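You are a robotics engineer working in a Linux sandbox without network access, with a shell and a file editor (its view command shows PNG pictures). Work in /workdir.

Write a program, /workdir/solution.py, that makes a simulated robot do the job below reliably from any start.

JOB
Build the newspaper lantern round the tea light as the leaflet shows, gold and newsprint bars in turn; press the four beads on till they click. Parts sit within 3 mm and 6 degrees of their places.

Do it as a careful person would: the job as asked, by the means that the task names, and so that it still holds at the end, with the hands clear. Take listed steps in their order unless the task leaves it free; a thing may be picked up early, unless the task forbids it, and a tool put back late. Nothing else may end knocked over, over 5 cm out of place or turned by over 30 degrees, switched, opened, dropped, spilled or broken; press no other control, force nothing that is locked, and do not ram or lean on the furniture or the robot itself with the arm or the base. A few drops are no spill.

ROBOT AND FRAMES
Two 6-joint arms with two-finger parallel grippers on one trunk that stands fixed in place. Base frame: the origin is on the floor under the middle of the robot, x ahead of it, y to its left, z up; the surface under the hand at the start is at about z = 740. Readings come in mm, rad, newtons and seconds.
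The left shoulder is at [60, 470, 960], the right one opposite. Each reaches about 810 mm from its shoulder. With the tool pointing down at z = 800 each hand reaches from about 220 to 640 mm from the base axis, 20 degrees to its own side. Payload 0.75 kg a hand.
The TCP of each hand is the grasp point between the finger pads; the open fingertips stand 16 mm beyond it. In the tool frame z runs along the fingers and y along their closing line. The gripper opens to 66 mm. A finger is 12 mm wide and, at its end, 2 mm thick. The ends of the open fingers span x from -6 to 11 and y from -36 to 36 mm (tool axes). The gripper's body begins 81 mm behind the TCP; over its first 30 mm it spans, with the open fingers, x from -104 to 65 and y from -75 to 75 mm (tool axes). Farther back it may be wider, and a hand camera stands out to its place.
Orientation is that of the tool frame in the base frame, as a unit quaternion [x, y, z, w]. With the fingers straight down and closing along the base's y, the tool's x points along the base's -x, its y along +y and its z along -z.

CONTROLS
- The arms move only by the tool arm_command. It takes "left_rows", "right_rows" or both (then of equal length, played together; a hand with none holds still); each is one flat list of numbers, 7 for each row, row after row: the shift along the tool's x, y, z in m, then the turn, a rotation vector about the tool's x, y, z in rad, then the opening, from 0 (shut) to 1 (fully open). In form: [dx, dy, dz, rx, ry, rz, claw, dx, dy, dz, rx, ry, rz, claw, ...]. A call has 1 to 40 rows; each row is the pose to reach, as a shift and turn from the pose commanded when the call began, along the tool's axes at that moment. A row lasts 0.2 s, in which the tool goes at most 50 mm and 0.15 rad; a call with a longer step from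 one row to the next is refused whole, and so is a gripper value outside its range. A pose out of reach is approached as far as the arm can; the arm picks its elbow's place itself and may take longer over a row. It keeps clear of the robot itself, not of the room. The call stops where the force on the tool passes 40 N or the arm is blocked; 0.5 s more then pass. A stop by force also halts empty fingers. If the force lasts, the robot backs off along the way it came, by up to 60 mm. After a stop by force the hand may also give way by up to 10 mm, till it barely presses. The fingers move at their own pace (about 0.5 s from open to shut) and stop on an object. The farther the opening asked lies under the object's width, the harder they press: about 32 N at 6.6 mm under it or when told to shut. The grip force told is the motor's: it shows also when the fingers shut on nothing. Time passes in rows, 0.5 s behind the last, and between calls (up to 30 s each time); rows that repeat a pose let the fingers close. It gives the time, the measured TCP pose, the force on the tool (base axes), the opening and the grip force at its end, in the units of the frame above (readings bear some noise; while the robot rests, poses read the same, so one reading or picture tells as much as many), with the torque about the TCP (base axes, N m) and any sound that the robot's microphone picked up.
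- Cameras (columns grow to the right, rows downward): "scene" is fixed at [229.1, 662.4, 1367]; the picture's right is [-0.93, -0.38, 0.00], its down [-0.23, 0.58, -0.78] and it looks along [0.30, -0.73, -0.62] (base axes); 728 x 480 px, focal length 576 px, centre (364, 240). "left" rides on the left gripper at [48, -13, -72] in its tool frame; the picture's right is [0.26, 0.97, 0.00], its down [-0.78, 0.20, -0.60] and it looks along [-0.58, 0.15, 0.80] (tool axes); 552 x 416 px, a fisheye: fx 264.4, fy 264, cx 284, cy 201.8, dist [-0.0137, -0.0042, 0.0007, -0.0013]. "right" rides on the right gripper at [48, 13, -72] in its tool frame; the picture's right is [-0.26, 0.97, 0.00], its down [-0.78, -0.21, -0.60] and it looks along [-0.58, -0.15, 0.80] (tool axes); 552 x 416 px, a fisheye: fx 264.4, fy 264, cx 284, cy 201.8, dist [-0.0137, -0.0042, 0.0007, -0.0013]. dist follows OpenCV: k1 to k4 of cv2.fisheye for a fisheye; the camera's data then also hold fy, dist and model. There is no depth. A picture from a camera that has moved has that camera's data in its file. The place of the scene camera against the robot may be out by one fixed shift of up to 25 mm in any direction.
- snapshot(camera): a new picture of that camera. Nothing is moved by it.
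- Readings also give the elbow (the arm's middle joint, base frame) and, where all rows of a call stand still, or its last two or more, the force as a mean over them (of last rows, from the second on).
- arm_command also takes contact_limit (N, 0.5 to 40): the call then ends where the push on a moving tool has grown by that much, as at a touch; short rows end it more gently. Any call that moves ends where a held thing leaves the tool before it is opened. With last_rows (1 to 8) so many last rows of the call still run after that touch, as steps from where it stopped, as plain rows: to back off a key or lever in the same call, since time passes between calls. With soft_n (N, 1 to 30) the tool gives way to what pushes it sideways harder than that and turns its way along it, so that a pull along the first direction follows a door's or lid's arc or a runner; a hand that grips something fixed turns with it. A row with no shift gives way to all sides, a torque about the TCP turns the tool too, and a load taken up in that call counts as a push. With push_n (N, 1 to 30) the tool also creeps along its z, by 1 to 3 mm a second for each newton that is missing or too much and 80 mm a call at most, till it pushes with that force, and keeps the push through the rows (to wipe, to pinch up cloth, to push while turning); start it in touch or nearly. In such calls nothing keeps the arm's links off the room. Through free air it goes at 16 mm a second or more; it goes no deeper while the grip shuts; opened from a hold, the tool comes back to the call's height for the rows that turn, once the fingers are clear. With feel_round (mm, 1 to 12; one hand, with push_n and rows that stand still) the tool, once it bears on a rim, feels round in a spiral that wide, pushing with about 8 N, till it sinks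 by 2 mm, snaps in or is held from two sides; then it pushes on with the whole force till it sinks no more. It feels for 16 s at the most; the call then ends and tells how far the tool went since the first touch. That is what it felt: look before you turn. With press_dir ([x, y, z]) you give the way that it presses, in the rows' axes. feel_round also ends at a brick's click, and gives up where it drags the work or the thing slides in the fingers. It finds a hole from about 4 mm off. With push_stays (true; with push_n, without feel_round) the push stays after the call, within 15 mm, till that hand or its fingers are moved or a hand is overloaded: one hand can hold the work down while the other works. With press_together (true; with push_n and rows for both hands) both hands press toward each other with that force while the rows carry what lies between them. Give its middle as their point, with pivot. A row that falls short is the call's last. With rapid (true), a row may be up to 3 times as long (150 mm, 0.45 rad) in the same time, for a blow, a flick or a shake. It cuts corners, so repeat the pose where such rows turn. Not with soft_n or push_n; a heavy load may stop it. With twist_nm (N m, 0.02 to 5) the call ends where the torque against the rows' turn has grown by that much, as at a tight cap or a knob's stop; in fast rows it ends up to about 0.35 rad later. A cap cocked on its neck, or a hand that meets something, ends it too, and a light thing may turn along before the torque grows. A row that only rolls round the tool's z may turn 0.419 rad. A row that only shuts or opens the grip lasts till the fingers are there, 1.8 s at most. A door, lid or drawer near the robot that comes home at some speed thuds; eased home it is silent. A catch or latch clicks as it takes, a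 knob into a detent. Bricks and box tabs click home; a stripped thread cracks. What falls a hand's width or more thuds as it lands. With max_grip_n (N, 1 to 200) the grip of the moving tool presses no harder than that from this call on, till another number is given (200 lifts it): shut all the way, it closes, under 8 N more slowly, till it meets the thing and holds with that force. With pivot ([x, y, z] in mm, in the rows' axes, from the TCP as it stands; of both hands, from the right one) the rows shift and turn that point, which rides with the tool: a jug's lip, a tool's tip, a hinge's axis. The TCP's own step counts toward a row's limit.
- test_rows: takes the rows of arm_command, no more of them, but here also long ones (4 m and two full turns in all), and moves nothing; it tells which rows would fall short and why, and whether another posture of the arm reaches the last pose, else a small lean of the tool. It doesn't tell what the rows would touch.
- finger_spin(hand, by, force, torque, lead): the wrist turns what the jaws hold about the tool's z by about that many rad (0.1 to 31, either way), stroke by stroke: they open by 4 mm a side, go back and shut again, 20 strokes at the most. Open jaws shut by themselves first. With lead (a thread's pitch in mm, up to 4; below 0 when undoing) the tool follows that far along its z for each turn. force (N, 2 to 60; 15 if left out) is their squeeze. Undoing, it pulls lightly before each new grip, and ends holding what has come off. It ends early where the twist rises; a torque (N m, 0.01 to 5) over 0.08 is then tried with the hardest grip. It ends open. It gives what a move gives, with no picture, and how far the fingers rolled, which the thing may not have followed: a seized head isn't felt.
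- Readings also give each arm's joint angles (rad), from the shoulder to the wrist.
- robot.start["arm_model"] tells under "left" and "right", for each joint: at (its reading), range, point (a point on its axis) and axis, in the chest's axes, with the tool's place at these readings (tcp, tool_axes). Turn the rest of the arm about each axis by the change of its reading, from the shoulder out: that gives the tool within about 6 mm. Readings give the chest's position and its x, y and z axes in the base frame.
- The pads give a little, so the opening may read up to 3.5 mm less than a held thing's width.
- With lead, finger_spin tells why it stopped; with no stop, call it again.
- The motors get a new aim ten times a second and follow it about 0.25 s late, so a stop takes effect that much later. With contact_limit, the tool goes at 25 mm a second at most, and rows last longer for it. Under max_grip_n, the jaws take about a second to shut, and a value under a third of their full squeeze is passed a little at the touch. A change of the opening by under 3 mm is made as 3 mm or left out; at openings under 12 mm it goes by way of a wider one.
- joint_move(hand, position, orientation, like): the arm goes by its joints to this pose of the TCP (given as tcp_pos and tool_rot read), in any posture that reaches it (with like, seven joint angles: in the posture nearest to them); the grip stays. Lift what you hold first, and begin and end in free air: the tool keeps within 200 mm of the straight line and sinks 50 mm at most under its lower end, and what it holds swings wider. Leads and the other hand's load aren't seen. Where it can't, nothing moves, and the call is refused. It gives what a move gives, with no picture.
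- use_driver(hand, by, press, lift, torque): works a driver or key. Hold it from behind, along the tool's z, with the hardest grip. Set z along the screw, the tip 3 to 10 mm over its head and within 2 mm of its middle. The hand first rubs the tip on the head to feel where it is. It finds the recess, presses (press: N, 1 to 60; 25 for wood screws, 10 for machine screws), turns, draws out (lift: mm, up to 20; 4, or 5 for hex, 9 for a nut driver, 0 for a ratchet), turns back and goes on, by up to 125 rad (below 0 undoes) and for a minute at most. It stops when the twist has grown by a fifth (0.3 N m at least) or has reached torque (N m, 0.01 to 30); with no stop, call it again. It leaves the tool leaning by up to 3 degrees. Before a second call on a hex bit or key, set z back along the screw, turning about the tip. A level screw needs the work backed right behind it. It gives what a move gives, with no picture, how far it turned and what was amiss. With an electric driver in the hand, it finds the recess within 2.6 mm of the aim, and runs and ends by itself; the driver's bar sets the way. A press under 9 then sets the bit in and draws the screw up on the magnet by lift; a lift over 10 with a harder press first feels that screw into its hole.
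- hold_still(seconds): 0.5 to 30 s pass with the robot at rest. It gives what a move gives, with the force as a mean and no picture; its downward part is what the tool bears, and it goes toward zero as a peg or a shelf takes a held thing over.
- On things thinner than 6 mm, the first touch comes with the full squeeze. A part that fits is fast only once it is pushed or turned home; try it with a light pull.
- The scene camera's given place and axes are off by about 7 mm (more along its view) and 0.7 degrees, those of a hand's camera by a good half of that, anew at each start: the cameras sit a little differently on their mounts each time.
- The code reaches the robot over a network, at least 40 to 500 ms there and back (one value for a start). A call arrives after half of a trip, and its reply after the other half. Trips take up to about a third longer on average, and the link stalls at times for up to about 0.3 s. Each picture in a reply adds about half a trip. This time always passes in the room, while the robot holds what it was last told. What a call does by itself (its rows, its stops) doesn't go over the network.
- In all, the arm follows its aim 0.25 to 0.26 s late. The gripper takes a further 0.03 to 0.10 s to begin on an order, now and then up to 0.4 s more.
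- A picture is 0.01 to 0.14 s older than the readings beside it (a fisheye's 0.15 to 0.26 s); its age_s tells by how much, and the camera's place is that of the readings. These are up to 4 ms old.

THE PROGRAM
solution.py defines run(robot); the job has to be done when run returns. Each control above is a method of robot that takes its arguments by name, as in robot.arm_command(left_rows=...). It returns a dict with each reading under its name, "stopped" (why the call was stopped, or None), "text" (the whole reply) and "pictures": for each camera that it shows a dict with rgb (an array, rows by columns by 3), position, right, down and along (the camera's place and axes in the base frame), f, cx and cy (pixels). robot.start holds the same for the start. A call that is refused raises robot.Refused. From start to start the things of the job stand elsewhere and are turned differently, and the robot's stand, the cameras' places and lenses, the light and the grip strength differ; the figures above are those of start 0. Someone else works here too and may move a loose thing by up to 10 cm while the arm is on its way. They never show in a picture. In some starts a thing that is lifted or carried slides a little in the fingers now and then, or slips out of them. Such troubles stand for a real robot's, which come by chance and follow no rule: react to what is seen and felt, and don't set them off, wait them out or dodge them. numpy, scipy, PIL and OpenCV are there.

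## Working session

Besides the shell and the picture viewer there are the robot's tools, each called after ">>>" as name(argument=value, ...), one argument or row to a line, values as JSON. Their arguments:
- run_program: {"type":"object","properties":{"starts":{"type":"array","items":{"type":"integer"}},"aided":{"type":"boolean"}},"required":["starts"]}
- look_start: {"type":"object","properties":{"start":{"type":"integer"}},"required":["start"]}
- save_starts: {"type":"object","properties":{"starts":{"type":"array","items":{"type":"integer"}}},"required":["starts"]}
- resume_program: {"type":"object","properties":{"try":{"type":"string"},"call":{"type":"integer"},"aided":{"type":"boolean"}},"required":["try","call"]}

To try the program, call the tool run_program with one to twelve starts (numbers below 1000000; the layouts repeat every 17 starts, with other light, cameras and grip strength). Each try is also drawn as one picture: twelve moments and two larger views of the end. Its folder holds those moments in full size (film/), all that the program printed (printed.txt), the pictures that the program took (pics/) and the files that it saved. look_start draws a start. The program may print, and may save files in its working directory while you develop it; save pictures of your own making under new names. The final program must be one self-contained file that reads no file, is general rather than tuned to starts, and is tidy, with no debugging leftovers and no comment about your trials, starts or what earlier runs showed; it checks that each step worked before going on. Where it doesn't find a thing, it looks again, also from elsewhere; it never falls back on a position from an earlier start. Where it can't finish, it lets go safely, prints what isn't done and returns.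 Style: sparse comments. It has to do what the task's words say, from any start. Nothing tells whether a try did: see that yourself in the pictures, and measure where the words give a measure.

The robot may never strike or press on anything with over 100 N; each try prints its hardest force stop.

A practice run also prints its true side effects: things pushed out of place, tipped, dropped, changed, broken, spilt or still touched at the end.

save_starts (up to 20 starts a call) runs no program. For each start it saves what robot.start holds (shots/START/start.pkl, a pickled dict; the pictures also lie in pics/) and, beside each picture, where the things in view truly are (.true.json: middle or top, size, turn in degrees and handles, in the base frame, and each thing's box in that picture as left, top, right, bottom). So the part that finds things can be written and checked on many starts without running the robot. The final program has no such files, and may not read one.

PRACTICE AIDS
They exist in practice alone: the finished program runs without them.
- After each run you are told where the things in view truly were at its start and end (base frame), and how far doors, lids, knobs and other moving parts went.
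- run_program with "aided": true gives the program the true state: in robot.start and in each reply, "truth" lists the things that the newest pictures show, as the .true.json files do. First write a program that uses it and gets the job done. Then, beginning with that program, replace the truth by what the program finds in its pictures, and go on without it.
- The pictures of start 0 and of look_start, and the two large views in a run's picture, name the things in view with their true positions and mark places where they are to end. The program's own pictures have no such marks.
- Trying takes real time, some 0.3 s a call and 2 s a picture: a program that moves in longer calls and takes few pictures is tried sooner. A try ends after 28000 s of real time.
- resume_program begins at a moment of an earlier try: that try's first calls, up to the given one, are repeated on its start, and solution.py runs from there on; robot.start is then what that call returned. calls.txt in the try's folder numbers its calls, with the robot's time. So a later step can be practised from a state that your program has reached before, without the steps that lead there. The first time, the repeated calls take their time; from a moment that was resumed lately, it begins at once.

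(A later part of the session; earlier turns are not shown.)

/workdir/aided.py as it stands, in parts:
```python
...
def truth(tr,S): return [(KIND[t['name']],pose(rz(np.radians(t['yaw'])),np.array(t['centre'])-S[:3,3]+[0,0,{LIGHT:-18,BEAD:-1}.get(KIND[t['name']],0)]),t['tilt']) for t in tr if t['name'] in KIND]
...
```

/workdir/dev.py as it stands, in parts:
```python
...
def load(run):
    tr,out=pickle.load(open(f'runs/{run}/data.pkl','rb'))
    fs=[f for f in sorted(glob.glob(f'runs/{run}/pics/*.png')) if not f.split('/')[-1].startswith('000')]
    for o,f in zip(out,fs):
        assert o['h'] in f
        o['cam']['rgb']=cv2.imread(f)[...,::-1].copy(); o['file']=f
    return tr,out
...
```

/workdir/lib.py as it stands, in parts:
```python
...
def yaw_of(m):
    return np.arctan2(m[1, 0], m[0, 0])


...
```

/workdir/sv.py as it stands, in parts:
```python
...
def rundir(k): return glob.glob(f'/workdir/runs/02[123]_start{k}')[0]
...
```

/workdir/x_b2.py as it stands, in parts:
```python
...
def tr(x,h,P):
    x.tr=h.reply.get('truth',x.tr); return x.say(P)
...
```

```bash
cd /workdir && cat src/i_cell.py src/j_find.py src/k_job.py
```

```text
# ---------------------------------------------------------------- moving about and looking

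class Trouble(Exception):
    """A step did not go as it should."""


class Cell:
    """The two hands among the parts."""

    def __init__(self, robot):
        self.robot, self.hands = robot, [Hand(robot, 'left'), Hand(robot, 'right')]
        self.parts, self.foot, self.wall = [], pose(), 152.0

    def other(self, hand):
        return self.hands[hand is self.hands[0]]

    def bulk(self, without=None):
        return np.vstack([FITTINGS, BOARD_RIM] + [p.bulk for p in self.parts if p is not without and not p.hand])

    def gap(self, tools, width, bulk):
        near = cKDTree(tools[:, :3, 3]).query(bulk[:, :3], distance_upper_bound=230)[0] < np.inf
        return np.minimum(gripper_gap(tools, width, bulk[near]), ground_gap(tools, width, self.wall))

    def rate(self, hand, tools, widths, bulk, rises=(0,), comfort=6.0):
        """A cost for each tool pose, and for the way straight up from it; infinite where it won't do."""
        flat = tools.reshape(-1, 4, 4)
        cost = np.maximum(strain(hand.gauge.joints(flat)), strain(hand.gauge.joints(shift(z=rises[-1]) @ flat)) - 1)
        gap = np.full(len(flat), 80.0)
        for rise in rises:
            for width in widths:
                fit = np.flatnonzero(cost < np.inf)
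                if len(fit):
                    gap[fit] = np.minimum(gap[fit], self.gap(shift(z=rise) @ flat[fit], width, bulk))
                    cost[gap < 0.1 * comfort] = np.inf
        return (cost + 3 * np.maximum(1 - gap / comfort, 0) ** 2).reshape(tools.shape[:-2])

    @staticmethod
    def arm_bulk(hand, q=None):
        q = hand.q if q is None else q
        tool = hand.gauge.tool(q)
        wrist = hand.gauge.tool(q * [1, 1, 1, 1, 0, 1])
        forearm = carry(tool, (0, 0, -HAND)) - np.arange(1, 6)[:, None] * 60 * wrist[:3, 2]
        return np.vstack([moved(tool, ARM_BULK), balls([forearm], 45)])

    def apart(self, hand, path, bulk):
        """The least room between an arm on its path and a set of balls."""
        own = np.vstack([self.arm_bulk(hand, q) for q in path])
        return (cdist(own[:, :3], bulk[:, :3]) - own[:, 3:] - bulk[:, 3]).min()

    def route(self, hand, goal):
        """Joint readings along a way to the goal, raised at the shoulder as far as the things below ask for."""
        count = int(np.abs((goal - hand.q) * [4, 4, 3, 2, 2, 1]).max() / 0.25) + 5
        share = np.linspace(0, 1, 2 * count + 1)[:, None]
        hump = np.sin(np.pi * share) ** 0.7 * np.eye(6)[1]
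        bulk, best = self.bulk(), None
        for lift in (0, 0.05, 0.1, 0.16, 0.24, 0.34, 0.48):
            path = hand.q + (goal - hand.q) * share - lift * np.nan_to_num(hump)
            tools = np.array([hand.gauge.tool(q) for q in path])
            gap = self.gap(tools, max(hand.width, hand.opening), bulk)
            if hand.load:
                places, load = tools @ hand.load.grasp, hand.load.kind.bulk
                gap = np.minimum(gap, load_gap(places, load, bulk))
                gap = np.minimum(gap, [np.min(moved(p, load) @ [0, 0, 1, -1]) for p in places])
            gone = np.linalg.norm(tools[:, :3, 3] - tools[[0, -1], None, :3, 3], axis=2)
            spare = (gap - np.minimum((gap[[0, -1], None] + 0.15 * gone).min(0) - 2, 25)).min()
            if best is None or spare > best[0] + 1:
                best = spare, path[2::2]
            if spare >= 0:
                break
        return best[1]

    def travel(self, hand, tool):
        goal, other = hand.gauge.exact_joints(tool), self.other(hand)
        if strain(goal) == np.inf:
            raise Trouble('a pose is out of reach')
        self.travel_joints(hand, goal)

    def travel_joints(self, hand, goal):
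        other = self.other(hand)
        if not hand.synced:
            hand.sync(hand.q)
        path = self.route(hand, goal)
        if not other.load and self.apart(hand, path, self.arm_bulk(other)) < min(
                20, self.apart(hand, [hand.q], self.arm_bulk(other)) - 3):
            self.park(other)
        hand.trim = np.zeros(6)
        hand.follow(path)
        self.check(hand)

    def park(self, hand):
        home = backward(hand.side, pose(DOWN, (330, hand.side * 400, 1000)))
        if np.abs(hand.q - home).max() > 0.1:
            if not hand.synced:
                hand.sync(hand.q)
            hand.follow(self.route(hand, home))

    def check(self, hand):
        """Raises if the last move was cut short or the hand has lost what it held."""
        part = hand.load
        if part and ('left the tool' in (hand.stopped or '') or hand.width < part.kind.width * 0.4):
            self.parts.remove(part)
            hand.load = None
            raise Trouble(f'a {part.kind.name} slipped from the fingers')
        if hand.stopped:
            raise Trouble(hand.stopped)

    def blockers(self, hand):
        other = self.other(hand)
        return finger_bodies(hand.tool, hand.width) + finger_bodies(other.tool, other.width) + [(PALM, other.tool)]

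    def bodies(self, without=None):
        return [p.body for p in self.parts if p is not without] + [(TABLE_TOP, pose())]

    def look(self, hand, picture=None):
        """Takes a picture and lets the board and the foot in it correct the arm's gauge."""
        picture = picture or hand.snapshot()
        doubt, tool = hand.gauge.doubt(hand.q), hand.tool
        view = View(picture, tool @ hand.mount)
        sights = [(view, BOARD + FOOT, self.blockers(hand) + self.bodies())]
        sure = np.diag(doubt)[:3].max() < 5
        for reaches in ((10, 4, 4), (40, 20, 8, 4, 4))[not sure:]:
            fit = Fit(sights, pose(), doubt, reaches, hinge=tool)
            view.trusted = fit.cover > 0.6 and fit.count > 15
            if view.trusted:
                hand.gauge.learn(hand.q, inv(fit.place) @ tool, fit.spread)
                break
        view.camera, view.blockers = hand.tool @ hand.mount, self.blockers(hand)
        log('  look', hand.name, twist(inv(tool) @ hand.tool) * [1, 1, 1, 57, 57, 57], round(fit.cover, 2), fit.count)
        return view

    def fit(self, part, views, spread, reaches, hinge=np.eye(4)):
        others = self.bodies(part) + [(BOARD, pose()), (FOOT + PEGS, self.foot)]
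        fit = Fit([(view, part.kind.shape, view.blockers + others) for view in views], part.place, spread, reaches, hinge=hinge)
        log('  fit', part.kind.name, twist(inv(part.place) @ fit.place) * [1, 1, 1, 57, 57, 57], round(fit.cover, 2), fit.count)
        return fit

    def vantage(self, hand, points, directions, distances, fees=0.0, avoid=None):
        """Brings a hand's camera to see some points from one of the directions, past the other hand's gripper."""
        target, other = points.mean(0), self.other(hand)
        eyes = np.array([target + d * directions for d in distances]).reshape(-1, 3)
        fees = np.ravel([fees + np.zeros(len(directions)) + 0.7 * k for k in range(len(distances))])
        along = unit(target - eyes)
        across = unit(np.cross(along, UP + [1e-3, 0, 0]))
        frames = np.tile(np.eye(4), (len(eyes), 1, 1))
        frames[:, :3] = np.stack([np.cross(across, along), across, along, eyes], -1)
        # The target is to show just above the fingertips.
        mounts = np.array([pose(rz(roll) @ ry(0.3)) @ shift(*-hand.mount[:3, 3]) for roll in np.arange(8) * TAU / 8])
        tools = frames[:, None] @ mounts
        cost = 0.4 * self.rate(hand, tools, (GAPE,), self.bulk(), comfort=150) + fees[:, None]
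        avoid = [other.q] if avoid is None else avoid
        bulk = np.vstack([self.arm_bulk(other, q) for q in avoid])
        gripper = finger_bodies(other.gauge.tool(avoid[0]), other.width) + [(PALM, other.gauge.tool(avoid[0]))]
        best = np.inf, None
        for i, j in zip(*np.unravel_index(np.argsort(cost, None), cost.shape)):
            if cost[i, j] >= best[0]:
                break
            hidden = np.mean(cast(gripper, eyes[i], unit(points - eyes[i]))[0] < np.linalg.norm(points - eyes[i], axis=1) - 3)
            q = hand.gauge.exact_joints(tools[i, j])
            total = cost[i, j] + 6 * hidden + 0.1 * np.abs(q - hand.q).max()
            if total < best[0] and strain(q) < np.inf and self.apart(hand, [q], bulk) > 8:
                best = total, q
        if best[1] is None:
            raise Trouble('no view of the work')
        hand.opening = GAPE
        log('  vantage', round(best[0], 2), best[1])
        if np.abs(best[1] - hand.q).max() > 0.1:
            self.travel_joints(hand, best[1])


def dome(elevations, count):
    return np.array([rz(a) @ ry(-e)[:, 0] for e in elevations for a in np.arange(count) * TAU / count])


STEEP, AROUND = dome((0.85, 1.1, 1.4), 8), dome((0.45, 0.7, 0.95), 18)


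class Finder(Cell):
    def calibrate(self, hand):
        """Finds how the camera truly sits on the hand, from pictures of the fingers at two openings."""
        shots = [(self.robot.start['pictures'][hand.name], hand.width)]
        hand.grip(30)
        shots.append((hand.snapshot(), hand.width))
        hand.grip(GAPE)
        sights = [(View(picture, hand.mount),
                   [finger(side, [(z, xs, np.add(ys, width / 2)) for z, xs, ys in FINGER_END]) for side in (-1, 1)], [])
                  for picture, width in shots]
        fit = Fit(sights, pose(), [3] * 3 + [0.005] * 3, (25, 10, 4, 4))
        log('calibrate', twist(fit.place), fit.cover)
        hand.mount = inv(fit.place) @ hand.mount

    def locate(self, hand):
        """Finds the board and the foot with one hand's camera, from the start or else from higher up."""
        picture = self.robot.start['pictures'][hand.name]
        for x, y in ((300, 150), (400, 250), (400, 60), (None, None)):
            hand.gauge = Gauge(hand.side, find_site([View(picture, forward(hand.side, hand.q) @ hand.mount)]))
            if self.look(hand, picture).trusted:
                return
            if x:
                hand.sync(backward(hand.side, pose(ry(-0.25) @ DOWN, (x, hand.side * (y + 60), 1060))))
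                picture = hand.snapshot()
        raise Trouble('the board with the foot is not to be seen')

    def survey(self):
        views = []
        for hand in self.hands:
            for x, y in ((-90, 85), (70, 85), (70, 235), (-90, 235)):
                self.vantage(hand, np.array([(x, hand.side * y, 0.0)]), STEEP, (225, 255), 6 * (1 - STEEP[:, 2]))
                views.append(self.look(hand))
        return views


# ---------------------------------------------------------------- the job

def slot(x, y, z, yaw=0.0):
    return pose(rz(yaw), (x, y, z))


def layer(index):
    z = FOOT_TOP + 7 + 14 * index
    return [slot(0, s, z) if index % 2 else slot(s, 0, z, np.pi / 2) for s in (SPAN, -SPAN)]


STEPS = ([(LIGHT, [slot(0, 0, FOOT_TOP)])] + [(BARS[i % 2], layer(i)) for i in range(4)]
         + [(CROWN, [slot(0, 0, 78)]), (BEAD, [slot(x, y, 89) for x, y in POSTS[::-1]])])


def offset(part, seat):
    """How far the part's points are from a seat, sideways and upward, at the most."""
    points = part.kind.bulk[:, :3]
    moves = carry(part.place, points) - np.array([carry(seat @ turn, points) for turn in part.kind.turns])
    moves = moves[np.argmin(np.abs(moves).sum((1, 2)))]
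    if len(part.kind.turns) > 4:
        moves[:, :2] = moves[:, :2].mean(0)
    return np.linalg.norm(moves[:, :2], axis=1).max(), moves[:, 2].max()


class Builder(Finder):
    def rate_release(self, hand, kind, tools, bulk):
        top = max(POST_TOP + 10 - tools[..., 2, 3].min(), 20)
        return self.rate(hand, tools, (kind.width + 2, kind.loose), bulk, np.linspace(2, top, 4))

    def plan(self, part, targets, fees=0.0):
        """The cheapest way to take a part to one of the targets: cost, hand, the part's turn, grip, target."""
        kind, best = part.kind, (np.inf,)
        for hand in self.hands:
            take = self.rate(hand, (part.place @ kind.turns)[:, None] @ kind.grips, (kind.wide,), self.bulk(), (0, 15, 40))
            usable = np.flatnonzero(np.isfinite(take.min(0)))
            if len(usable):
                give = self.rate_release(hand, kind, targets[:, None] @ kind.grips[usable], self.bulk(part))
                cost = give + np.reshape(fees, (-1, 1)) + take.min(0)[usable] + kind.fees[usable]
                target, grip = np.unravel_index(np.argmin(cost), cost.shape)
                if cost.min() < best[0]:
                    best = cost.min(), hand, kind.turns[np.argmin(take[:, usable[grip]])], kind.grips[usable[grip]], target
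        return best

    def confirm(self, part, hand):
        """Looks whether a loose part still lies where it did, and refines its pose."""
        fit = self.fit(part, [self.look(hand)], part.spread, (12, 5, 4))
        if fit.cover < 0.45 or fit.count < 8:
            self.parts.remove(part)
            raise Trouble(f'a {part.kind.name} is not where it was')
        part.place = fit.place

    def pick(self, hand, part, grip):
        kind = part.kind
        hover = shift(z=42) @ part.place @ grip
        hand.opening = GAPE if self.gap(hover[None], GAPE, self.bulk())[0] > 12 else kind.wide
        self.travel(hand, hover)
        self.confirm(part, hand)
        hand.opening = kind.wide
        for _ in range(3):
            hand.settle(part.place @ grip, TIP, (1.5, 0.9, 1.3), 3)
            self.check(hand)
            self.confirm(part, hand)
            miss = twist(shift(*-TIP) @ inv(hand.tool) @ part.place @ grip @ shift(*TIP))
            if np.all(np.abs(miss[:3]) < (2.5, 1.4, 2.2)):
                break
        hand.grip(0)
        log('  shut', hand.width, miss * [1, 1, 1, 57, 57, 57])
        part.hand, hand.load = hand, part
        part.grasp = shift(*TIP) @ untwist(miss * [1, 0, 1, 0, 1, 0]) @ shift(*-TIP) @ inv(grip)
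        self.check(hand)
        hand.line(shift(z=40) @ hand.tool, 15)
        self.check(hand)

    def release(self, hand, rise):
        part = hand.load
        part.rest, part.hand, hand.load = part.place, None, None
        hand.grip(part.kind.loose)
        hand.line(shift(z=rise) @ hand.tool, 12)
        self.check(hand)

    def measure(self, hand, cameras):
        """Finds the foot and the held part in new pictures."""
        part, views = hand.load, [self.look(h) for h in cameras]
        others = self.bodies() + [(BOARD, pose())]
        foot = Fit([(view, FOOT, view.blockers + others) for view in views], self.foot,
                   (0.6, 0.6, 0.2, 0.001, 0.001, 0.008), (4, 4), prior=pose())
        self.foot = foot.place
        spread = np.array([3, 0.8, 3, 0.03, 0.12, 0.025]) * np.repeat([1, 0.01 if part.kind is BEAD else 1], 3)
        fit = self.fit(part, views, spread, (14, 7, 4, 4), inv(part.grasp) @ shift(*TIP))
        part.place = fit.place
        log('  foot', twist(self.foot) * [1, 1, 1, 57, 57, 57], 'part', twist(part.place) * [1, 1, 1, 57, 57, 57])
        return fit

    def put(self, hand, place):
        part, watcher = hand.load, self.other(hand)
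        kind = part.kind
        seats = place @ kind.turns
        cost = self.rate_release(hand, kind, self.foot @ seats @ inv(part.grasp), self.bulk())
        seat = seats[np.argmin(cost)]
        touch, above = (z + kind.under - seat[2, 3] for z in (kind.mouth, POST_TOP + 14))
        bottom = 2.5 if kind is BEAD else 0.5

        def goal(rise):
            return shift(z=rise) @ self.foot @ seat @ inv(part.grasp)

        self.travel(hand, goal(above))
        sight = unit(carry(goal(touch) @ hand.mount, (0, 0, 0)) - part.place[:3, 3])
        self.vantage(watcher, carry(shift(z=touch) @ seat, kind.bulk[::3, :3]), AROUND, (170, 200, 240),
                     3 * (AROUND @ sight) ** 2, [hand.gauge.exact_joints(goal(r)) for r in (touch, 0, above + 15)])
        if above > touch + 20:
            hand.line(goal(touch + 14), 12)
        self.measure(hand, (hand, watcher))
        for _ in range(3):
            for _ in range(3):
                hand.settle(goal(touch + 4), part.grasp[:3, 3], (0.6, 0.6, 1.5))
                self.check(hand)
                self.measure(hand, (hand, watcher))
                log('  offset', offset(part, self.foot @ seat))
                if offset(part, self.foot @ seat)[0] < 1.2:
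                    break
            depth = max(touch - 10, bottom)
            hand.line(goal(depth), 2.5)
            self.check(hand)
            self.measure(hand, (hand, watcher))
            aside, up = offset(part, self.foot @ seat)
            log('  entered', aside, up, touch)
            if aside < 2.5 and up < touch - 2:
                break
            hand.line(shift(z=14) @ hand.tool, 5)
        else:
            raise Trouble(f'a {kind.name} does not go into its place')
        if depth > bottom:
            hand.line(shift(z=bottom - up) @ hand.tool, 6)
            self.check(hand)
        self.release(hand, above)
        part.place = self.foot @ seat
        fit = self.fit(part, [self.look(hand), self.look(watcher)], (1.5, 1.5, 4, 0.03, 0.06, 0.03), (10, 4, 4))
        part.place, part.built = fit.place, True
        log('  placed', offset(part, self.foot @ seat))

    def fill(self, kind, places):
        """Puts one part of a kind into one of the places, and tells which."""
        targets = np.vstack([self.foot @ place @ kind.turns for place in places])
        plans = [(self.plan(part, targets), part) for part in self.parts if part.kind is kind and not part.built]
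        (cost, hand, turn, grip, target), part = min(plans, key=lambda entry: entry[0][0])
        log('=====', kind.name, [round(p[0][0], 1) for p in plans], hand.name, part.place[:3, 3], twist(grip @ shift(*TIP) @ pose(DOWN)))
        part.place = part.place @ turn
        self.pick(hand, part, grip)
        self.put(hand, places[target // len(kind.turns)])
        return target // len(kind.turns)
```

```bash
cd /workdir && cat aided.py build.py dev.py sv.py t24.py t13.py; cat solution.py; ls runs | tail -20
```

```text
# dev scaffolding: truth for detection, logging
import sys,pickle,time; sys.path.insert(0,'/workdir')
import lib
from lib import *
np.set_printoptions(precision=2,suppress=True,linewidth=200)
KIND={'gold bar':GOLD_BAR,'newsprint bar':NEWS_BAR,'bangle crown':CROWN,'battery tea light':LIGHT,'top bead':BEAD}
KINDS={k.name:k for k in KIND.values()}
FLAT=np.diag(np.square([3,3,.2,.003,.003,.1]))
class Spy:
    def __init__(s,robot):
        s.r=robot; s.start=robot.start; s.truth=robot.start.get('truth',[]); s.n=0; s.times=[]; s.clock=robot.start.get('time_s',0); s.last=time.time()
        if s.clock!=0 or 'left_width' not in s.start: s.start=pickle.load(open('/workdir/shots/0/start.pkl','rb'))
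    def __getattr__(s,name):
        def f(**k):
            t0=time.time(); r=getattr(s.r,name)(**k); s.times.append((name,time.time()-t0,t0-s.last,r.get('time_s'))); s.last=time.time(); s.truth=r.get('truth',s.truth); s.n+=1
            t=[l for l in r['text'].split('\n') if 'click' in l or 'sound' in l or 'hear' in l or 'thud' in l]
            if t or r.get('stopped'): print('  !!',name,r.get('stopped'),t)
            return r
        return f
def truth(tr,S): return [(KIND[t['name']],pose(rz(np.radians(t['yaw'])),np.array(t['centre'])-S[:3,3]+[0,0,{LIGHT:-18,BEAD:-1}.get(KIND[t['name']],0)]),t['tilt']) for t in tr if t['name'] in KIND]
class Aided(Builder):
    keep=False
    def __init__(s,robot):
        super().__init__(Spy(robot)); s.book=[]
    def begin(s):
        tr=s.robot.start['truth']; F=[t['centre'] for t in tr if t['name']=='lantern foot'][0]; s.S=shift(F[0],F[1],752)
        s.parts=[Part(k,p,FLAT*(np.diag([1,1,1,1,1,1e-4]) if k in(BEAD,LIGHT) else 1)) for k,p,t in truth(tr,s.S)]
        for h in s.hands: s.calibrate(h); s.locate(h)
    def say(s,P):
        T=truth(s.robot.truth,s.S)
        if not T: return ''
        k,p,t=min(T,key=lambda a:np.linalg.norm(a[1][:3,3]-P[:3,3])); return f"TRUE {k.name} {p[:3,3]} yaw {np.degrees(yaw_of(p)):.0f} tilt {t}"
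    def fit(s,part,*a,**k):
        f=super().fit(part,*a,**k); print('     ',f.place[:3,3],s.say(f.place),'call',s.robot.n); return f
    def look(s,h,*a):
        v=super().look(h,*a)
        s.book.append(dict(tag='',rgb=v.rgb.astype('u1') if s.keep else None,h=h.name,cam=dict(f=v.focal[0],fy=v.focal[1],cx=v.centre[0],cy=v.centre[1],dist=v.dist),camera=v.camera,tools=[x.tool for x in s.hands],widths=[x.width for x in s.hands],truth=s.robot.truth,parts=[(p.kind.name,p.place,bool(p.hand)) for p in s.parts]))
        return v
    def dump(s,name):
        H=[{k:v for k,v in h.__dict__.items() if k not in('robot','load','reply')} for h in s.hands]
        pickle.dump((H,[(p.kind.name,p.place,p.spread,p.built) for p in s.parts],s.foot,s.S,s.robot.n),open(name,'wb')); print('dumped',name,s.robot.n)
    def restore(s,name):
        H,P,s.foot,s.S,s.robot.n=pickle.load(open(name,'rb'))
        for h,d in zip(s.hands,H): h.__dict__.update(d)
        s.parts=[]
        for k,p,sp,b in P: s.parts.append(Part(KINDS[k],p,sp)); s.parts[-1].built=b
    def save(s): pickle.dump(s.book,open('log.pkl','wb')); pickle.dump(s.robot.times,open('times.pkl','wb'))
import glob
src=''.join(open(f).read() for f in sorted(glob.glob('/workdir/src/*.py')))
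open('/workdir/lib.py','w').write(src)
import pickle,glob,cv2,numpy as np
from mont import mont
np.set_printoptions(precision=2,suppress=True,linewidth=200)
def load(run):
    tr,out=pickle.load(open(f'runs/{run}/data.pkl','rb'))
    fs=[f for f in sorted(glob.glob(f'runs/{run}/pics/*.png')) if not f.split('/')[-1].startswith('000')]
    for o,f in zip(out,fs):
        assert o['h'] in f
        o['cam']['rgb']=cv2.imread(f)[...,::-1].copy(); o['file']=f
    return tr,out
from lib import *
def campose(c): return pose(np.c_[c['right'],c['down'],c['along']],c['position'])
def draw(view,bodies=None,fits=(),scale=2):
    im=cv2.resize(view.rgb[...,::-1].astype('u1'),None,fx=scale,fy=scale,interpolation=cv2.INTER_CUBIC)
    def dots(P,col):
        for (x,y),c in zip((view.project(P)+0.5)*scale-0.5,col):
            if abs(x)<5000 and abs(y)<5000: cv2.circle(im,(int(round(x)),int(round(y))),1,c,-1)
    for solids,place in bodies or []:
        loc=carry(inv(place),view.camera[:3,3])
        for s in solids:
            p,_=s.outline(loc,1/70); dots(carry(place,p),[(255,0,255)]*len(p))
    for f in fits:
        if f.count: dots(f.edges[0].points,[(0,255,0) if g else (0,0,255) for g in f.good])
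    return im
def calib(D,h):
    sights=[]
    for o in D:
        if o['tag']=='open' and o['h']==h:
            v=View(o['cam'],inv(o['M'])@campose(o['cam']))
            ends=[finger(s,[(z,xs,np.add(ys,o['w']/2)) for z,xs,ys in FINGER_END]) for s in (-1,1)]
            sights.append((v,ends,[]))
    f=Fit(sights,pose(),[3]*3+[.005]*3,reaches=(25,10,4,4))
    return inv(f.place)@sights[0][0].camera, sights[0][0].camera, f
def located(run):
    tr,D=load(run); F=np.array([t['centre'] for t in tr if t['name']=='lantern foot'][0]); S=shift(F[0],F[1],752)
    mount={h:calib(D,h) for h in ('left','right')}
    for o in D:
        m,nom,_=mount[o['h']]
        o['read']=campose(o['cam'])@inv(nom); tool=inv(S)@o['read']
        v=View(o['cam'],tool@m)
        f=Fit([(v,BOARD+FOOT,finger_bodies(tool,o['w'])+[(TABLE_TOP,pose())])],pose(),[20,20,20,.1,.1,.1],reaches=(40,20,8,4,4))
        v.camera=inv(f.place)@v.camera; o['v']=v; o['fit']=f; o['tool']=inv(f.place)@tool; o['S']=S
    return tr,D,S
def rect(v,o,ex,ey,xs,ys):
    u,w=np.meshgrid(xs,ys); P=np.array(o,float)+u[...,None]*np.array(ex)+w[...,None]*np.array(ey)
    return cv2.remap(v.rgb,v.project(P).astype('f4'),None,cv2.INTER_CUBIC).clip(0,255).astype('u1')[...,::-1].copy()
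def grid(im,xs,ys,d):
    for x in np.arange(np.ceil(xs.min()/d)*d,xs.max(),d):
        for y in np.arange(np.ceil(ys.min()/d)*d,ys.max(),d):
            cv2.circle(im,(int(np.argmin(abs(xs-x))),int(np.argmin(abs(ys-y)))),1,(0,0,255) if abs(x*y)>1e-6 else (255,0,0),-1)
    return im

from dev import *
import aided
def rundir(k): return glob.glob(f'/workdir/runs/02[123]_start{k}')[0]
def views_of(book):
    V=[]
    for o in book:
        v=View(dict(o['cam'],rgb=o['rgb']),o['camera']); i=0 if o['h']=='left' else 1
        v.blockers=finger_bodies(o['tools'][i],o['widths'][i])+finger_bodies(o['tools'][1-i],o['widths'][1-i])+[(PALM,o['tools'][1-i])]
        v.trusted=True; v.tools=o['tools']; v.widths=o['widths']; v.i=i; V.append(v)
    return V
def survey(k):
    d=rundir(k); book=pickle.load(open(d+'/log.pkl','rb')); S,tr=pickle.load(open(d+'/truth.pkl','rb'))
    return views_of(book),aided.truth(tr,S)
from sv import *
import sys,time
def tiltof(P): return np.degrees(np.arccos(min(1,abs(P[2,2]))))
for k in map(int,sys.argv[1:]):
    V,T=survey(k); t=time.time(); known=FITTINGS; s=f'{k}'
    for kind in KINDS:
        F=sorted([lay(kind,V,sp) for sp in likely_spots(kind,V,known,kind.count+2)],key=lambda a:-a[0]); s+=' | '+kind.name[:4]; n=0
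        for sc,p in F:
            kk,q,tilt=min((x for x in T if x[0] is kind),key=lambda x:np.linalg.norm(x[1][:2,3]-p[:2,3])); e=np.linalg.norm(q[:3,3]-p[:3,3])
            if load_gap(p[None],kind.bulk,known)[0]<-3.5: s+=f' ({sc*100:.0f})'; continue
            n+=1
            if n<=kind.count:
                known=np.vstack([known,moved(p,kind.bulk)]); s+=f' {sc*100:.0f}'+(f'!{e:.0f}' if e>2.5 else '')+(f'T{tiltof(p):.0f}/{tilt}' if abs(tiltof(p)-tilt)>10 and kind is not BEAD else '')
            else: s+=f' x{sc*100:.0f}'
    print(s,f'{time.time()-t:.1f}s')
from aided import *
import glob
class R: pass
for st in [int(a) for a in sys.argv[1:]]:
    r=R(); r.start=pickle.load(open(f'shots/{st}/start.pkl','rb'))
    import json; tr=json.load(open(f'shots/{st}/pics/000_scene.true.json'))['things']
    b=Aided(r); F=[t['centre'] for t in tr if t['name']=='lantern foot'][0]; S=shift(F[0],F[1],752)
    b.parts=[Part(k,p,FLAT) for k,p,t in truth(tr,S)]; b.wall=max(152,max(p.bulk[:,0].max() for p in b.parts)+8)
    for h in b.hands: h.gauge=Gauge(h.side,S)
    print('start',st,F); t0=time.time()
    for kind,places in STEPS:
        places=list(places)
        while places:
            targets=np.vstack([p@kind.turns for p in places])
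            plans=[(b.plan(p,targets),p) for p in b.parts if p.kind is kind and not p.built]
            if not plans: print('missing'); break
            pl,part=min(plans,key=lambda e:e[0][0])
            if pl[0]<np.inf:
                cost,hand,turn,grip,t=pl; G=grip@shift(*TIP)
                print(f' {kind.name:14}',[round(float(p[0][0]),1) for p in plans],hand.name,G[:3,3].round(),'tilt %.2f'%np.arcsin(G[2,0]),hand.gauge.joints(part.place@turn@grip)[[2,4]],hand.gauge.joints(targets[t]@grip)[[2,4]])
            else: t=0; print(' NONE',kind.name,part.place[:3,3])
            part.place=targets[t]; part.built=True; places.pop(t//len(kind.turns))
    print(time.time()-t0)
import sys; sys.path.insert(0,'/workdir')
from aided import *
def run(robot):
    b=Aided(robot); b.keep=True
    try:
        b.begin(); b.parts=[]; b.survey()
    finally: b.save(); pickle.dump((b.S,robot.start['truth']),open('truth.pkl','wb'))
018_start0
019_start0
020_start0
021_start6
022_start0
022_start1
022_start2
022_start3
022_start4
022_start5
022_start7
022_start8
023_start10
023_start11
023_start12
023_start13
023_start14
023_start15
023_start16
023_start9
```

```bash
cd /workdir && cat > t26.py <<'E'
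from sv import *
for k in range(17):
    d=rundir(k); S,tr=pickle.load(open(d+'/truth.pkl','rb'))
    T=aided.truth(tr,S)
    print(k,S[:2,3],' '.join(f"{kd.name[0]}({p[0,3]:.0f},{p[1,3]:.0f},{p[2,3]:.0f}"+(f";{np.degrees(yaw_of(p)):.0f}" if kd in BARS else '')+(f" T{t}" if t>2 else '')+')' for kd,p,t in T))
print(tr[:3])
E
python t26.py; cat x_b2.py | head -60; ls runs/020_start0; cat runs/020_start0/printed.txt | head -80
```

```text
0 [508. -10.] t(-141,53,0) g(-34,147,7;159) g(-88,-18,7;85) n(65,133,7;114) n(-95,-155,7;0) g(-95,205,7;0) g(-95,-105,7;0) n(-92,284,5;139 T16) n(-95,-255,7;0) c(33,253,4) b(56,-277,7) b(-157,-23,7) b(113,-193,7) b(108,-141,7)
1 [458. -60.] t(98,-226,0) g(-95,105,7;0) g(-95,-205,7;0) n(-153,4,7;87) n(93,-126,7;-108) g(-95,205,7;0) g(-110,-122,7;46) n(-54,268,7;8) n(-112,-252,7;-178) c(67,186,4) b(-40,142,7) b(51,-264,7) b(108,-316,-5 T109) b(129,-23,-5)
2 [508. -10.] t(8,-101,0) g(-113,-11,7;84) g(-55,-212,7;-20) n(-95,155,7;0) n(-95,-155,7;0) g(28,293,3;141 T13) g(-95,-105,7;0) n(-134,245,7;-59) n(-73,-278,7;167) c(61,141,4) b(102,-298,-5 T155) b(88,-124,7) b(111,-201,7) b(77,-212,7)
3 [458. -60.] t(99,-273,0) g(-95,105,7;0) g(-99,-284,5;49 T14) n(-124,194,7;144) n(61,-133,7;-91) g(-130,-37,6;179) g(-95,-105,7;0) n(-95,255,7;0) n(10,-256,6;-92) c(65,160,4) b(-89,18,7) b(68,-222,7) b(88,-30,7) b(133,-59,-5)
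4 [508. -10.] t(-9,-163,0) g(103,-27,7;81) g(-95,-205,7;0) n(-123,105,7;159) n(-114,6,7;-92) g(-95,205,7;0) g(-118,-156,7;178) n(-113,283,5;13 T31) n(10,-277,6;-72) c(50,175,4) b(115,-274,7) b(63,-138,7) b(-157,-38,7) b(118,-115,7)
5 [458. -60.] t(32,-126,0) g(-134,96,7;-147) g(-95,-205,7;0) n(-95,155,7;0) n(-95,-155,7;0) g(-95,205,7;0) g(-95,-105,7;0) n(-123,288,5;-105 T11) n(-81,-279,7;14) c(71,232,4) b(-24,86,7) b(-129,-70,7) b(111,-109,7) b(91,21,7)
6 [458. -60.] t(27,-116,0) g(-99,192,7;-178) g(-144,-197,7;-91) n(-95,155,7;0) n(96,3,7;-76) g(141,159,-2;-90 T90) g(-127,-24,7;-153) n(53,287,5;62 T12) n(-1,-287,4;-164 T20) c(27,150,4) b(-126,-295,-5) b(-17,-188,7) b(-136,-114,7) b(113,-222,7)
7 [458. -60.] t(102,-76,0) g(-120,65,7;63) g(-95,-205,7;0) n(-95,155,7;0) n(-95,-155,7;0) g(-56,230,7;-74) g(-105,-109,7;175) n(-142,288,4;69 T11) n(-125,-295,2;-150 T9) c(66,197,4) b(125,-317,-4 T79) b(48,-98,7) b(-149,-54,7) b(-14,-241,7)
8 [458. -10.] t(110,-199,0) g(-95,105,7;0) g(-95,-205,7;0) n(-77,166,7;-173) n(-95,-155,7;0) g(-74,212,7;-4) g(-93,-95,7;167) n(-125,1,7;-46) n(96,-288,-5;-176) c(71,173,4) b(13,-265,7) b(-27,-245,7) b(-86,-250,7) b(144,-33,-5 T155)
9 [458. -60.] t(60,-110,0) g(-125,10,7;128) g(-10,-206,7;179) n(48,287,4;144 T16) n(-64,-115,7;1) g(-95,205,7;0) g(96,-12,7;-83) n(-76,258,7;21) n(-105,-301,-2;3 T90) c(26,129,4) b(17,-100,7) b(104,-236,7) b(68,-206,7) b(117,-197,7)
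10 [ 408. -110.] t(83,-107,0) g(-106,175,7;-64) g(-95,-205,7;0) n(-108,-15,7;58) n(26,-240,7;94) g(0,159,7;-164) g(-95,-105,7;0) n(-79,286,4;170 T27) n(-82,-259,7;16) c(50,279,4) b(114,-256,7) b(62,-275,7) b(-20,93,7) b(22,-161,7)
11 [458. -60.] t(-124,-55,0) g(-128,56,7;26) g(121,-295,4;101 T10) n(-95,155,7;0) n(-95,-155,7;0) g(-95,205,7;0) g(55,-101,7;-173) n(104,-17,7;-113) n(-128,-274,6;76) c(82,152,4) b(157,-180,-5 T131) b(-40,-260,7) b(-172,-69,-5) b(-49,-93,7)
12 [458. -10.] t(-81,94,0) g(-85,-17,7;93) g(-151,-254,6;94) n(91,-11,7;81) n(30,-154,7;56) g(-102,274,6;142 T3) g(-129,-40,7;85) n(59,294,-2;179 T90) n(-45,-289,4;-122 T12) c(38,151,4) b(36,-292,-5) b(-104,-290,-5) b(-59,-117,7) b(90,-276,7)
13 [508. -10.] t(-25,-264,0) g(-95,105,7;0) g(-58,-193,7;-178) n(65,117,7;-163) n(71,-204,7;81) g(-119,176,7;-152) g(-85,-103,7;173) n(-105,286,4;29 T18) n(70,-304,-2;179 T90) c(65,261,4) b(52,-107,7) b(-75,-265,7) b(-92,-2,7) b(-127,-230,7)
14 [458. -60.] t(102,-38,0) g(-136,29,7;100) g(-95,-205,7;0) n(-95,155,7;0) n(-127,-56,7;-178) g(-95,205,7;0) g(-95,-105,7;0) n(-83,290,4;95 T10) n(-112,-154,7;176) c(80,-153,4) b(-10,-214,7) b(-90,6,7) b(-43,-265,7) b(-90,-272,7)
15 [508. -10.] t(97,-209,0) g(-95,105,7;0) g(-95,-205,7;0) n(-88,161,7;9) n(-96,-27,7;87) g(-95,205,7;0) g(-89,-134,7;-174) n(-95,255,7;0) n(-95,-255,7;0) c(73,192,4) b(110,-75,7) b(-131,-67,7) b(-102,-294,-5) b(117,89,7)
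16 [508. -10.] t(-101,127,0) g(49,289,2;4 T16) g(-38,-286,5;95 T11) n(-96,198,7;-173) n(-95,-155,7;0) g(-128,64,7;-170) g(-5,-139,7;-75) n(-101,287,2;8 T9) n(-138,-282,6;140 T17) c(73,144,4) b(116,-61,7) b(70,-112,7) b(-151,-24,7) b(44,-241,7)
[{'name': 'battery tea light', 'centre': [407.0, 117.0, 770.0], 'size': [38.0, 38.0, 36.0], 'yaw': 20.0, 'tilt': 0, 'foot_top_z': [752.0, 788.0]}, {'name': 'gold bar', 'centre': [557.0, 279.0, 754.0], 'size': [104.0, 20.0, 14.0], 'yaw': 4.0, 'tilt': 16, 'foot_top_z': [739.0, 769.0]}, {'name': 'gold bar', 'centre': [470.0, -296.0, 757.0], 'size': [104.0, 20.0, 14.0], 'yaw': 95.0, 'tilt': 11, 'foot_top_z': [740.0, 774.0]}]
import sys; sys.path.insert(0,'/workdir')
from xp import *
SP=(3,3,.3,.001,.001,.001)
def tr(x,h,P):
    x.tr=h.reply.get('truth',x.tr); return x.say(P)
def trial(x,h,p,tilt,depth,off,force,inspect=None):
    print('===== tilt',tilt,'depth',depth,'off',off,'force',force)
    p[1]=pose(rz(0.8),p[1][:3,3]); G=pose(ry(tilt)@DOWN)@shift(-4.5,0,-16+depth)
    h.opening=26
    h.line(shift(z=25)@p[1]@G,10); v=x.look(h,tag='hover'); x.refit(h,v,p,SP)
    g=p[1]@G@shift(y=off); h.settle(g,TIP,(1,0.3,1),5)
    v=x.look(h,tag='pre'); x.refit(h,v,p,SP); print('  bead in tool',carry(inv(h.tool),p[1][:3,3]))
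    h.grip(0,max_grip_n=force); print('  shut w',h.width,h.reply[h.name+'_grip_force'],tr(x,h,p[1]))
    x.held=p; x.grasp=inv(h.tool)@p[1]; g=h.tool
    h.line(shift(z=20)@h.tool,10); h.read(x.robot.hold_still(seconds=3)); print('  up w',h.width,tr(x,h,p[1]))
    v=x.look(h,tag='up'); x.inhand(h,v,(1.5,1.5,1.5,.001,.001,.001))
    if inspect: inspect()
    g=pose(g[:3,:3],p[1][:3,3]+[0,0,1]-g[:3,:3]@x.grasp[:3,3]); h.settle(g,x.grasp[:3,3],(3,3,2),1); h.grip(26); x.held=None; print('  down',tr(x,h,p[1]))
def run(robot):
    x=X(robot); h=x.hands['right']; o=x.hands['left']; x.calibrate(o); x.calibrate(h)
    def near(p): return min(x.parts,key=lambda a:np.linalg.norm(a[1][:2,3]-p))
    def inspect():
        back=shift(z=40)@h.tool; h.line(back)
        P=np.array([-140,0,250.])
        x.travel(h,pose(rz(1.2)@ry(-1.2)@DOWN,P)@shift(*-x.grasp[:3,3]),0.1)
        x.travel(o,pose(rz(-1.4)@ry(-1.57)@DOWN,P+[-20,80,-50]),0.1)
        for k in range(2):
            pic=x.snap(o); x.log.append(dict(tag='insp',h='left',cam={k:v for k,v in pic.items() if k!='rgb'},camera=o.tool@o.mount,tool=o.tool,other=h.tool,grasp=x.grasp,w=h.width,truth=x.tr))
            if k==0: o.line(o.tool@shift(z=35))
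        o.line(o.tool@shift(z=-60))
        x.travel(h,back,0.1)
    try:
        p=near((56,-277)); p[1]=pose(rz(0.8),p[1][:3,3]); G=pose(ry(-.3)@DOWN)@shift(-4.5,0,-12); h.opening=26
        x.travel(h,shift(z=60)@p[1]@G); v=x.look(h,tag='hover'); x.refit(h,v,p,SP)
        h.settle(p[1]@G,TIP); h.grip(0); print(tr(x,h,p[1])); h.line(shift(z=30)@h.tool); p[1]=pose(rz(.8),(15,-200,7)); h.line(shift(z=30)@p[1]@G); h.settle(shift(z=1)@p[1]@G,TIP,(3,3,2),1); h.grip(26); print(tr(x,h,p[1]))
        trial(x,h,p,-.3,4,0,200,inspect)
        trial(x,h,p,-.3,4,0,200)
        trial(x,h,p,-.3,4,1.5,200)
        trial(x,h,p,-.3,4,0,6)
        trial(x,h,p,-.3,4,-1.5,6)
        trial(x,h,p,-.3,4,0,15)
        trial(x,h,p,-.3,0.5,0,200)
        trial(x,h,p,-.3,-1.5,0,200)
        trial(x,h,p,0,4,0,200)
        trial(x,h,p,-.6,4,0,200)
        x.travel(o,pose(rz(-1.0)@ry(-0.8)@DOWN,[-90,110,170])); x.look(o,tag='obs')
        x.travel(o,pose(rz(-1.0)@ry(-1.0)@DOWN,[-80,100,110])); x.look(o,tag='obs')
    finally: x.save()
calls.txt
film
film.png
log.pkl
pics
printed.txt
solution.py
times.pkl
===== -42.0 -42.0 right (np.float64(-0.7708167522669755), np.float64(0.10000000000000064)) 0.7195624873773043 [ 0.81  0.81  0.96 -0.02  1.21  1.61]
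  look right [ 0.76 -0.22 -0.41 -0.19 -0.04 -0.11] 0.98 167
    settle [-1.07 -0.3  -0.86]
    settle [ 0.23  0.54 -0.89]
touch [0.65 0.44 1.78] 11.6 TRUE bead [-41. -43.  91.] yaw 61 tilt 0
  !! arm_command None ['heard: snap']
10 [ 0.18  0.05 -2.85] [-0.9 -0.5  8.5] 13.9 TRUE bead [-41. -42.  89.] yaw 62 tilt 0
  !! arm_command stopped in row 3 (right hand): the held thing left the tool; the commanded pose is now the measured one []
TRUE bead [-41. -42.  90.] yaw 62 tilt 0
===== 42.0 42.0 left (np.float64(-2.3003470548937877), np.float64(0.45000000000000095)) 1.8140540514476817 [ 0.73  0.85  0.96  0.04  0.86 -1.55]
  look left [ 0.15 -0.39  0.08  0.05 -0.07 -0.  ] 0.9 153
    settle [1.87 0.95 4.77]
    settle [1.13 0.29 2.01]
    settle [-0.5   1.76 -2.03]
touch [ 0.73 -0.6   0.98] 12.2 TRUE bead [42. 42. 91.] yaw -60 tilt 0
10 [ 0.49 -0.5  -0.55] [ 9.3 -7.7 11.6] 13.3 TRUE bead [42. 42. 90.] yaw -60 tilt 0
  !! arm_command None ['heard: snap']
14 [ 0.11 -0.33 -1.57] [ 17.6 -14.9  16.5] 13.9 TRUE bead [42. 42. 90.] yaw -60 tilt 0
  !! arm_command stopped in row 3 (left hand): the held thing left the tool; the commanded pose is now the measured one []
TRUE bead [42. 43. 90.] yaw -60 tilt 0
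===== -42.0 42.0 left (np.float64(-2.3944077155829167), np.float64(0.20000000000000073)) 0.8455128098776962 [ 0.82  0.8   1.    0.04  1.13 -1.55]
  look left [ 0.13 -0.15 -0.4   0.08 -0.04 -0.02] 0.79 143
    settle [-0.06  0.23 -0.42]
touch [ 0.68 -0.16  1.24] 12.5 TRUE bead [-42.  42.  91.] yaw 173 tilt 0
  !! arm_command None ['heard: snap']
10 [ 0.92 -0.56 -3.12] [ 23.3 -25.5  16.8] 14.8 TRUE bead [-42.  42.  90.] yaw 174 tilt 0
  !! arm_command stopped in row 3 (left hand): the held thing left the tool; the commanded pose is now the measured one []
TRUE bead [-42.  42.  90.] yaw 174 tilt 0
===== 42.0 -42.0 right (np.float64(-0.8643732202020497), np.float64(0.35000000000000087)) 1.517702559022005 [ 0.72  0.86  0.92 -0.02  0.96  1.61]
  look right [-0.39  0.03 -0.19  0.06  0.07 -0.03] 0.93 167
    settle [-1.12  1.39 -2.27]
    settle [ 0.57 -0.36 -2.07]
    settle [-0.02 -0.77 -1.94]
touch [-0.83 -1.54  1.42] 12.2 TRUE bead [ 43. -41.  91.] yaw -95 tilt 1
  !! arm_command None ['heard: snap']
10 [-0.94 -1.32 -0.51] [22.7 20.3 12.9] 12.7 TRUE bead [ 43. -41.  90.] yaw -95 tilt 1
TRUE bead [ 43. -41.  90.] yaw -95 tilt 0
```

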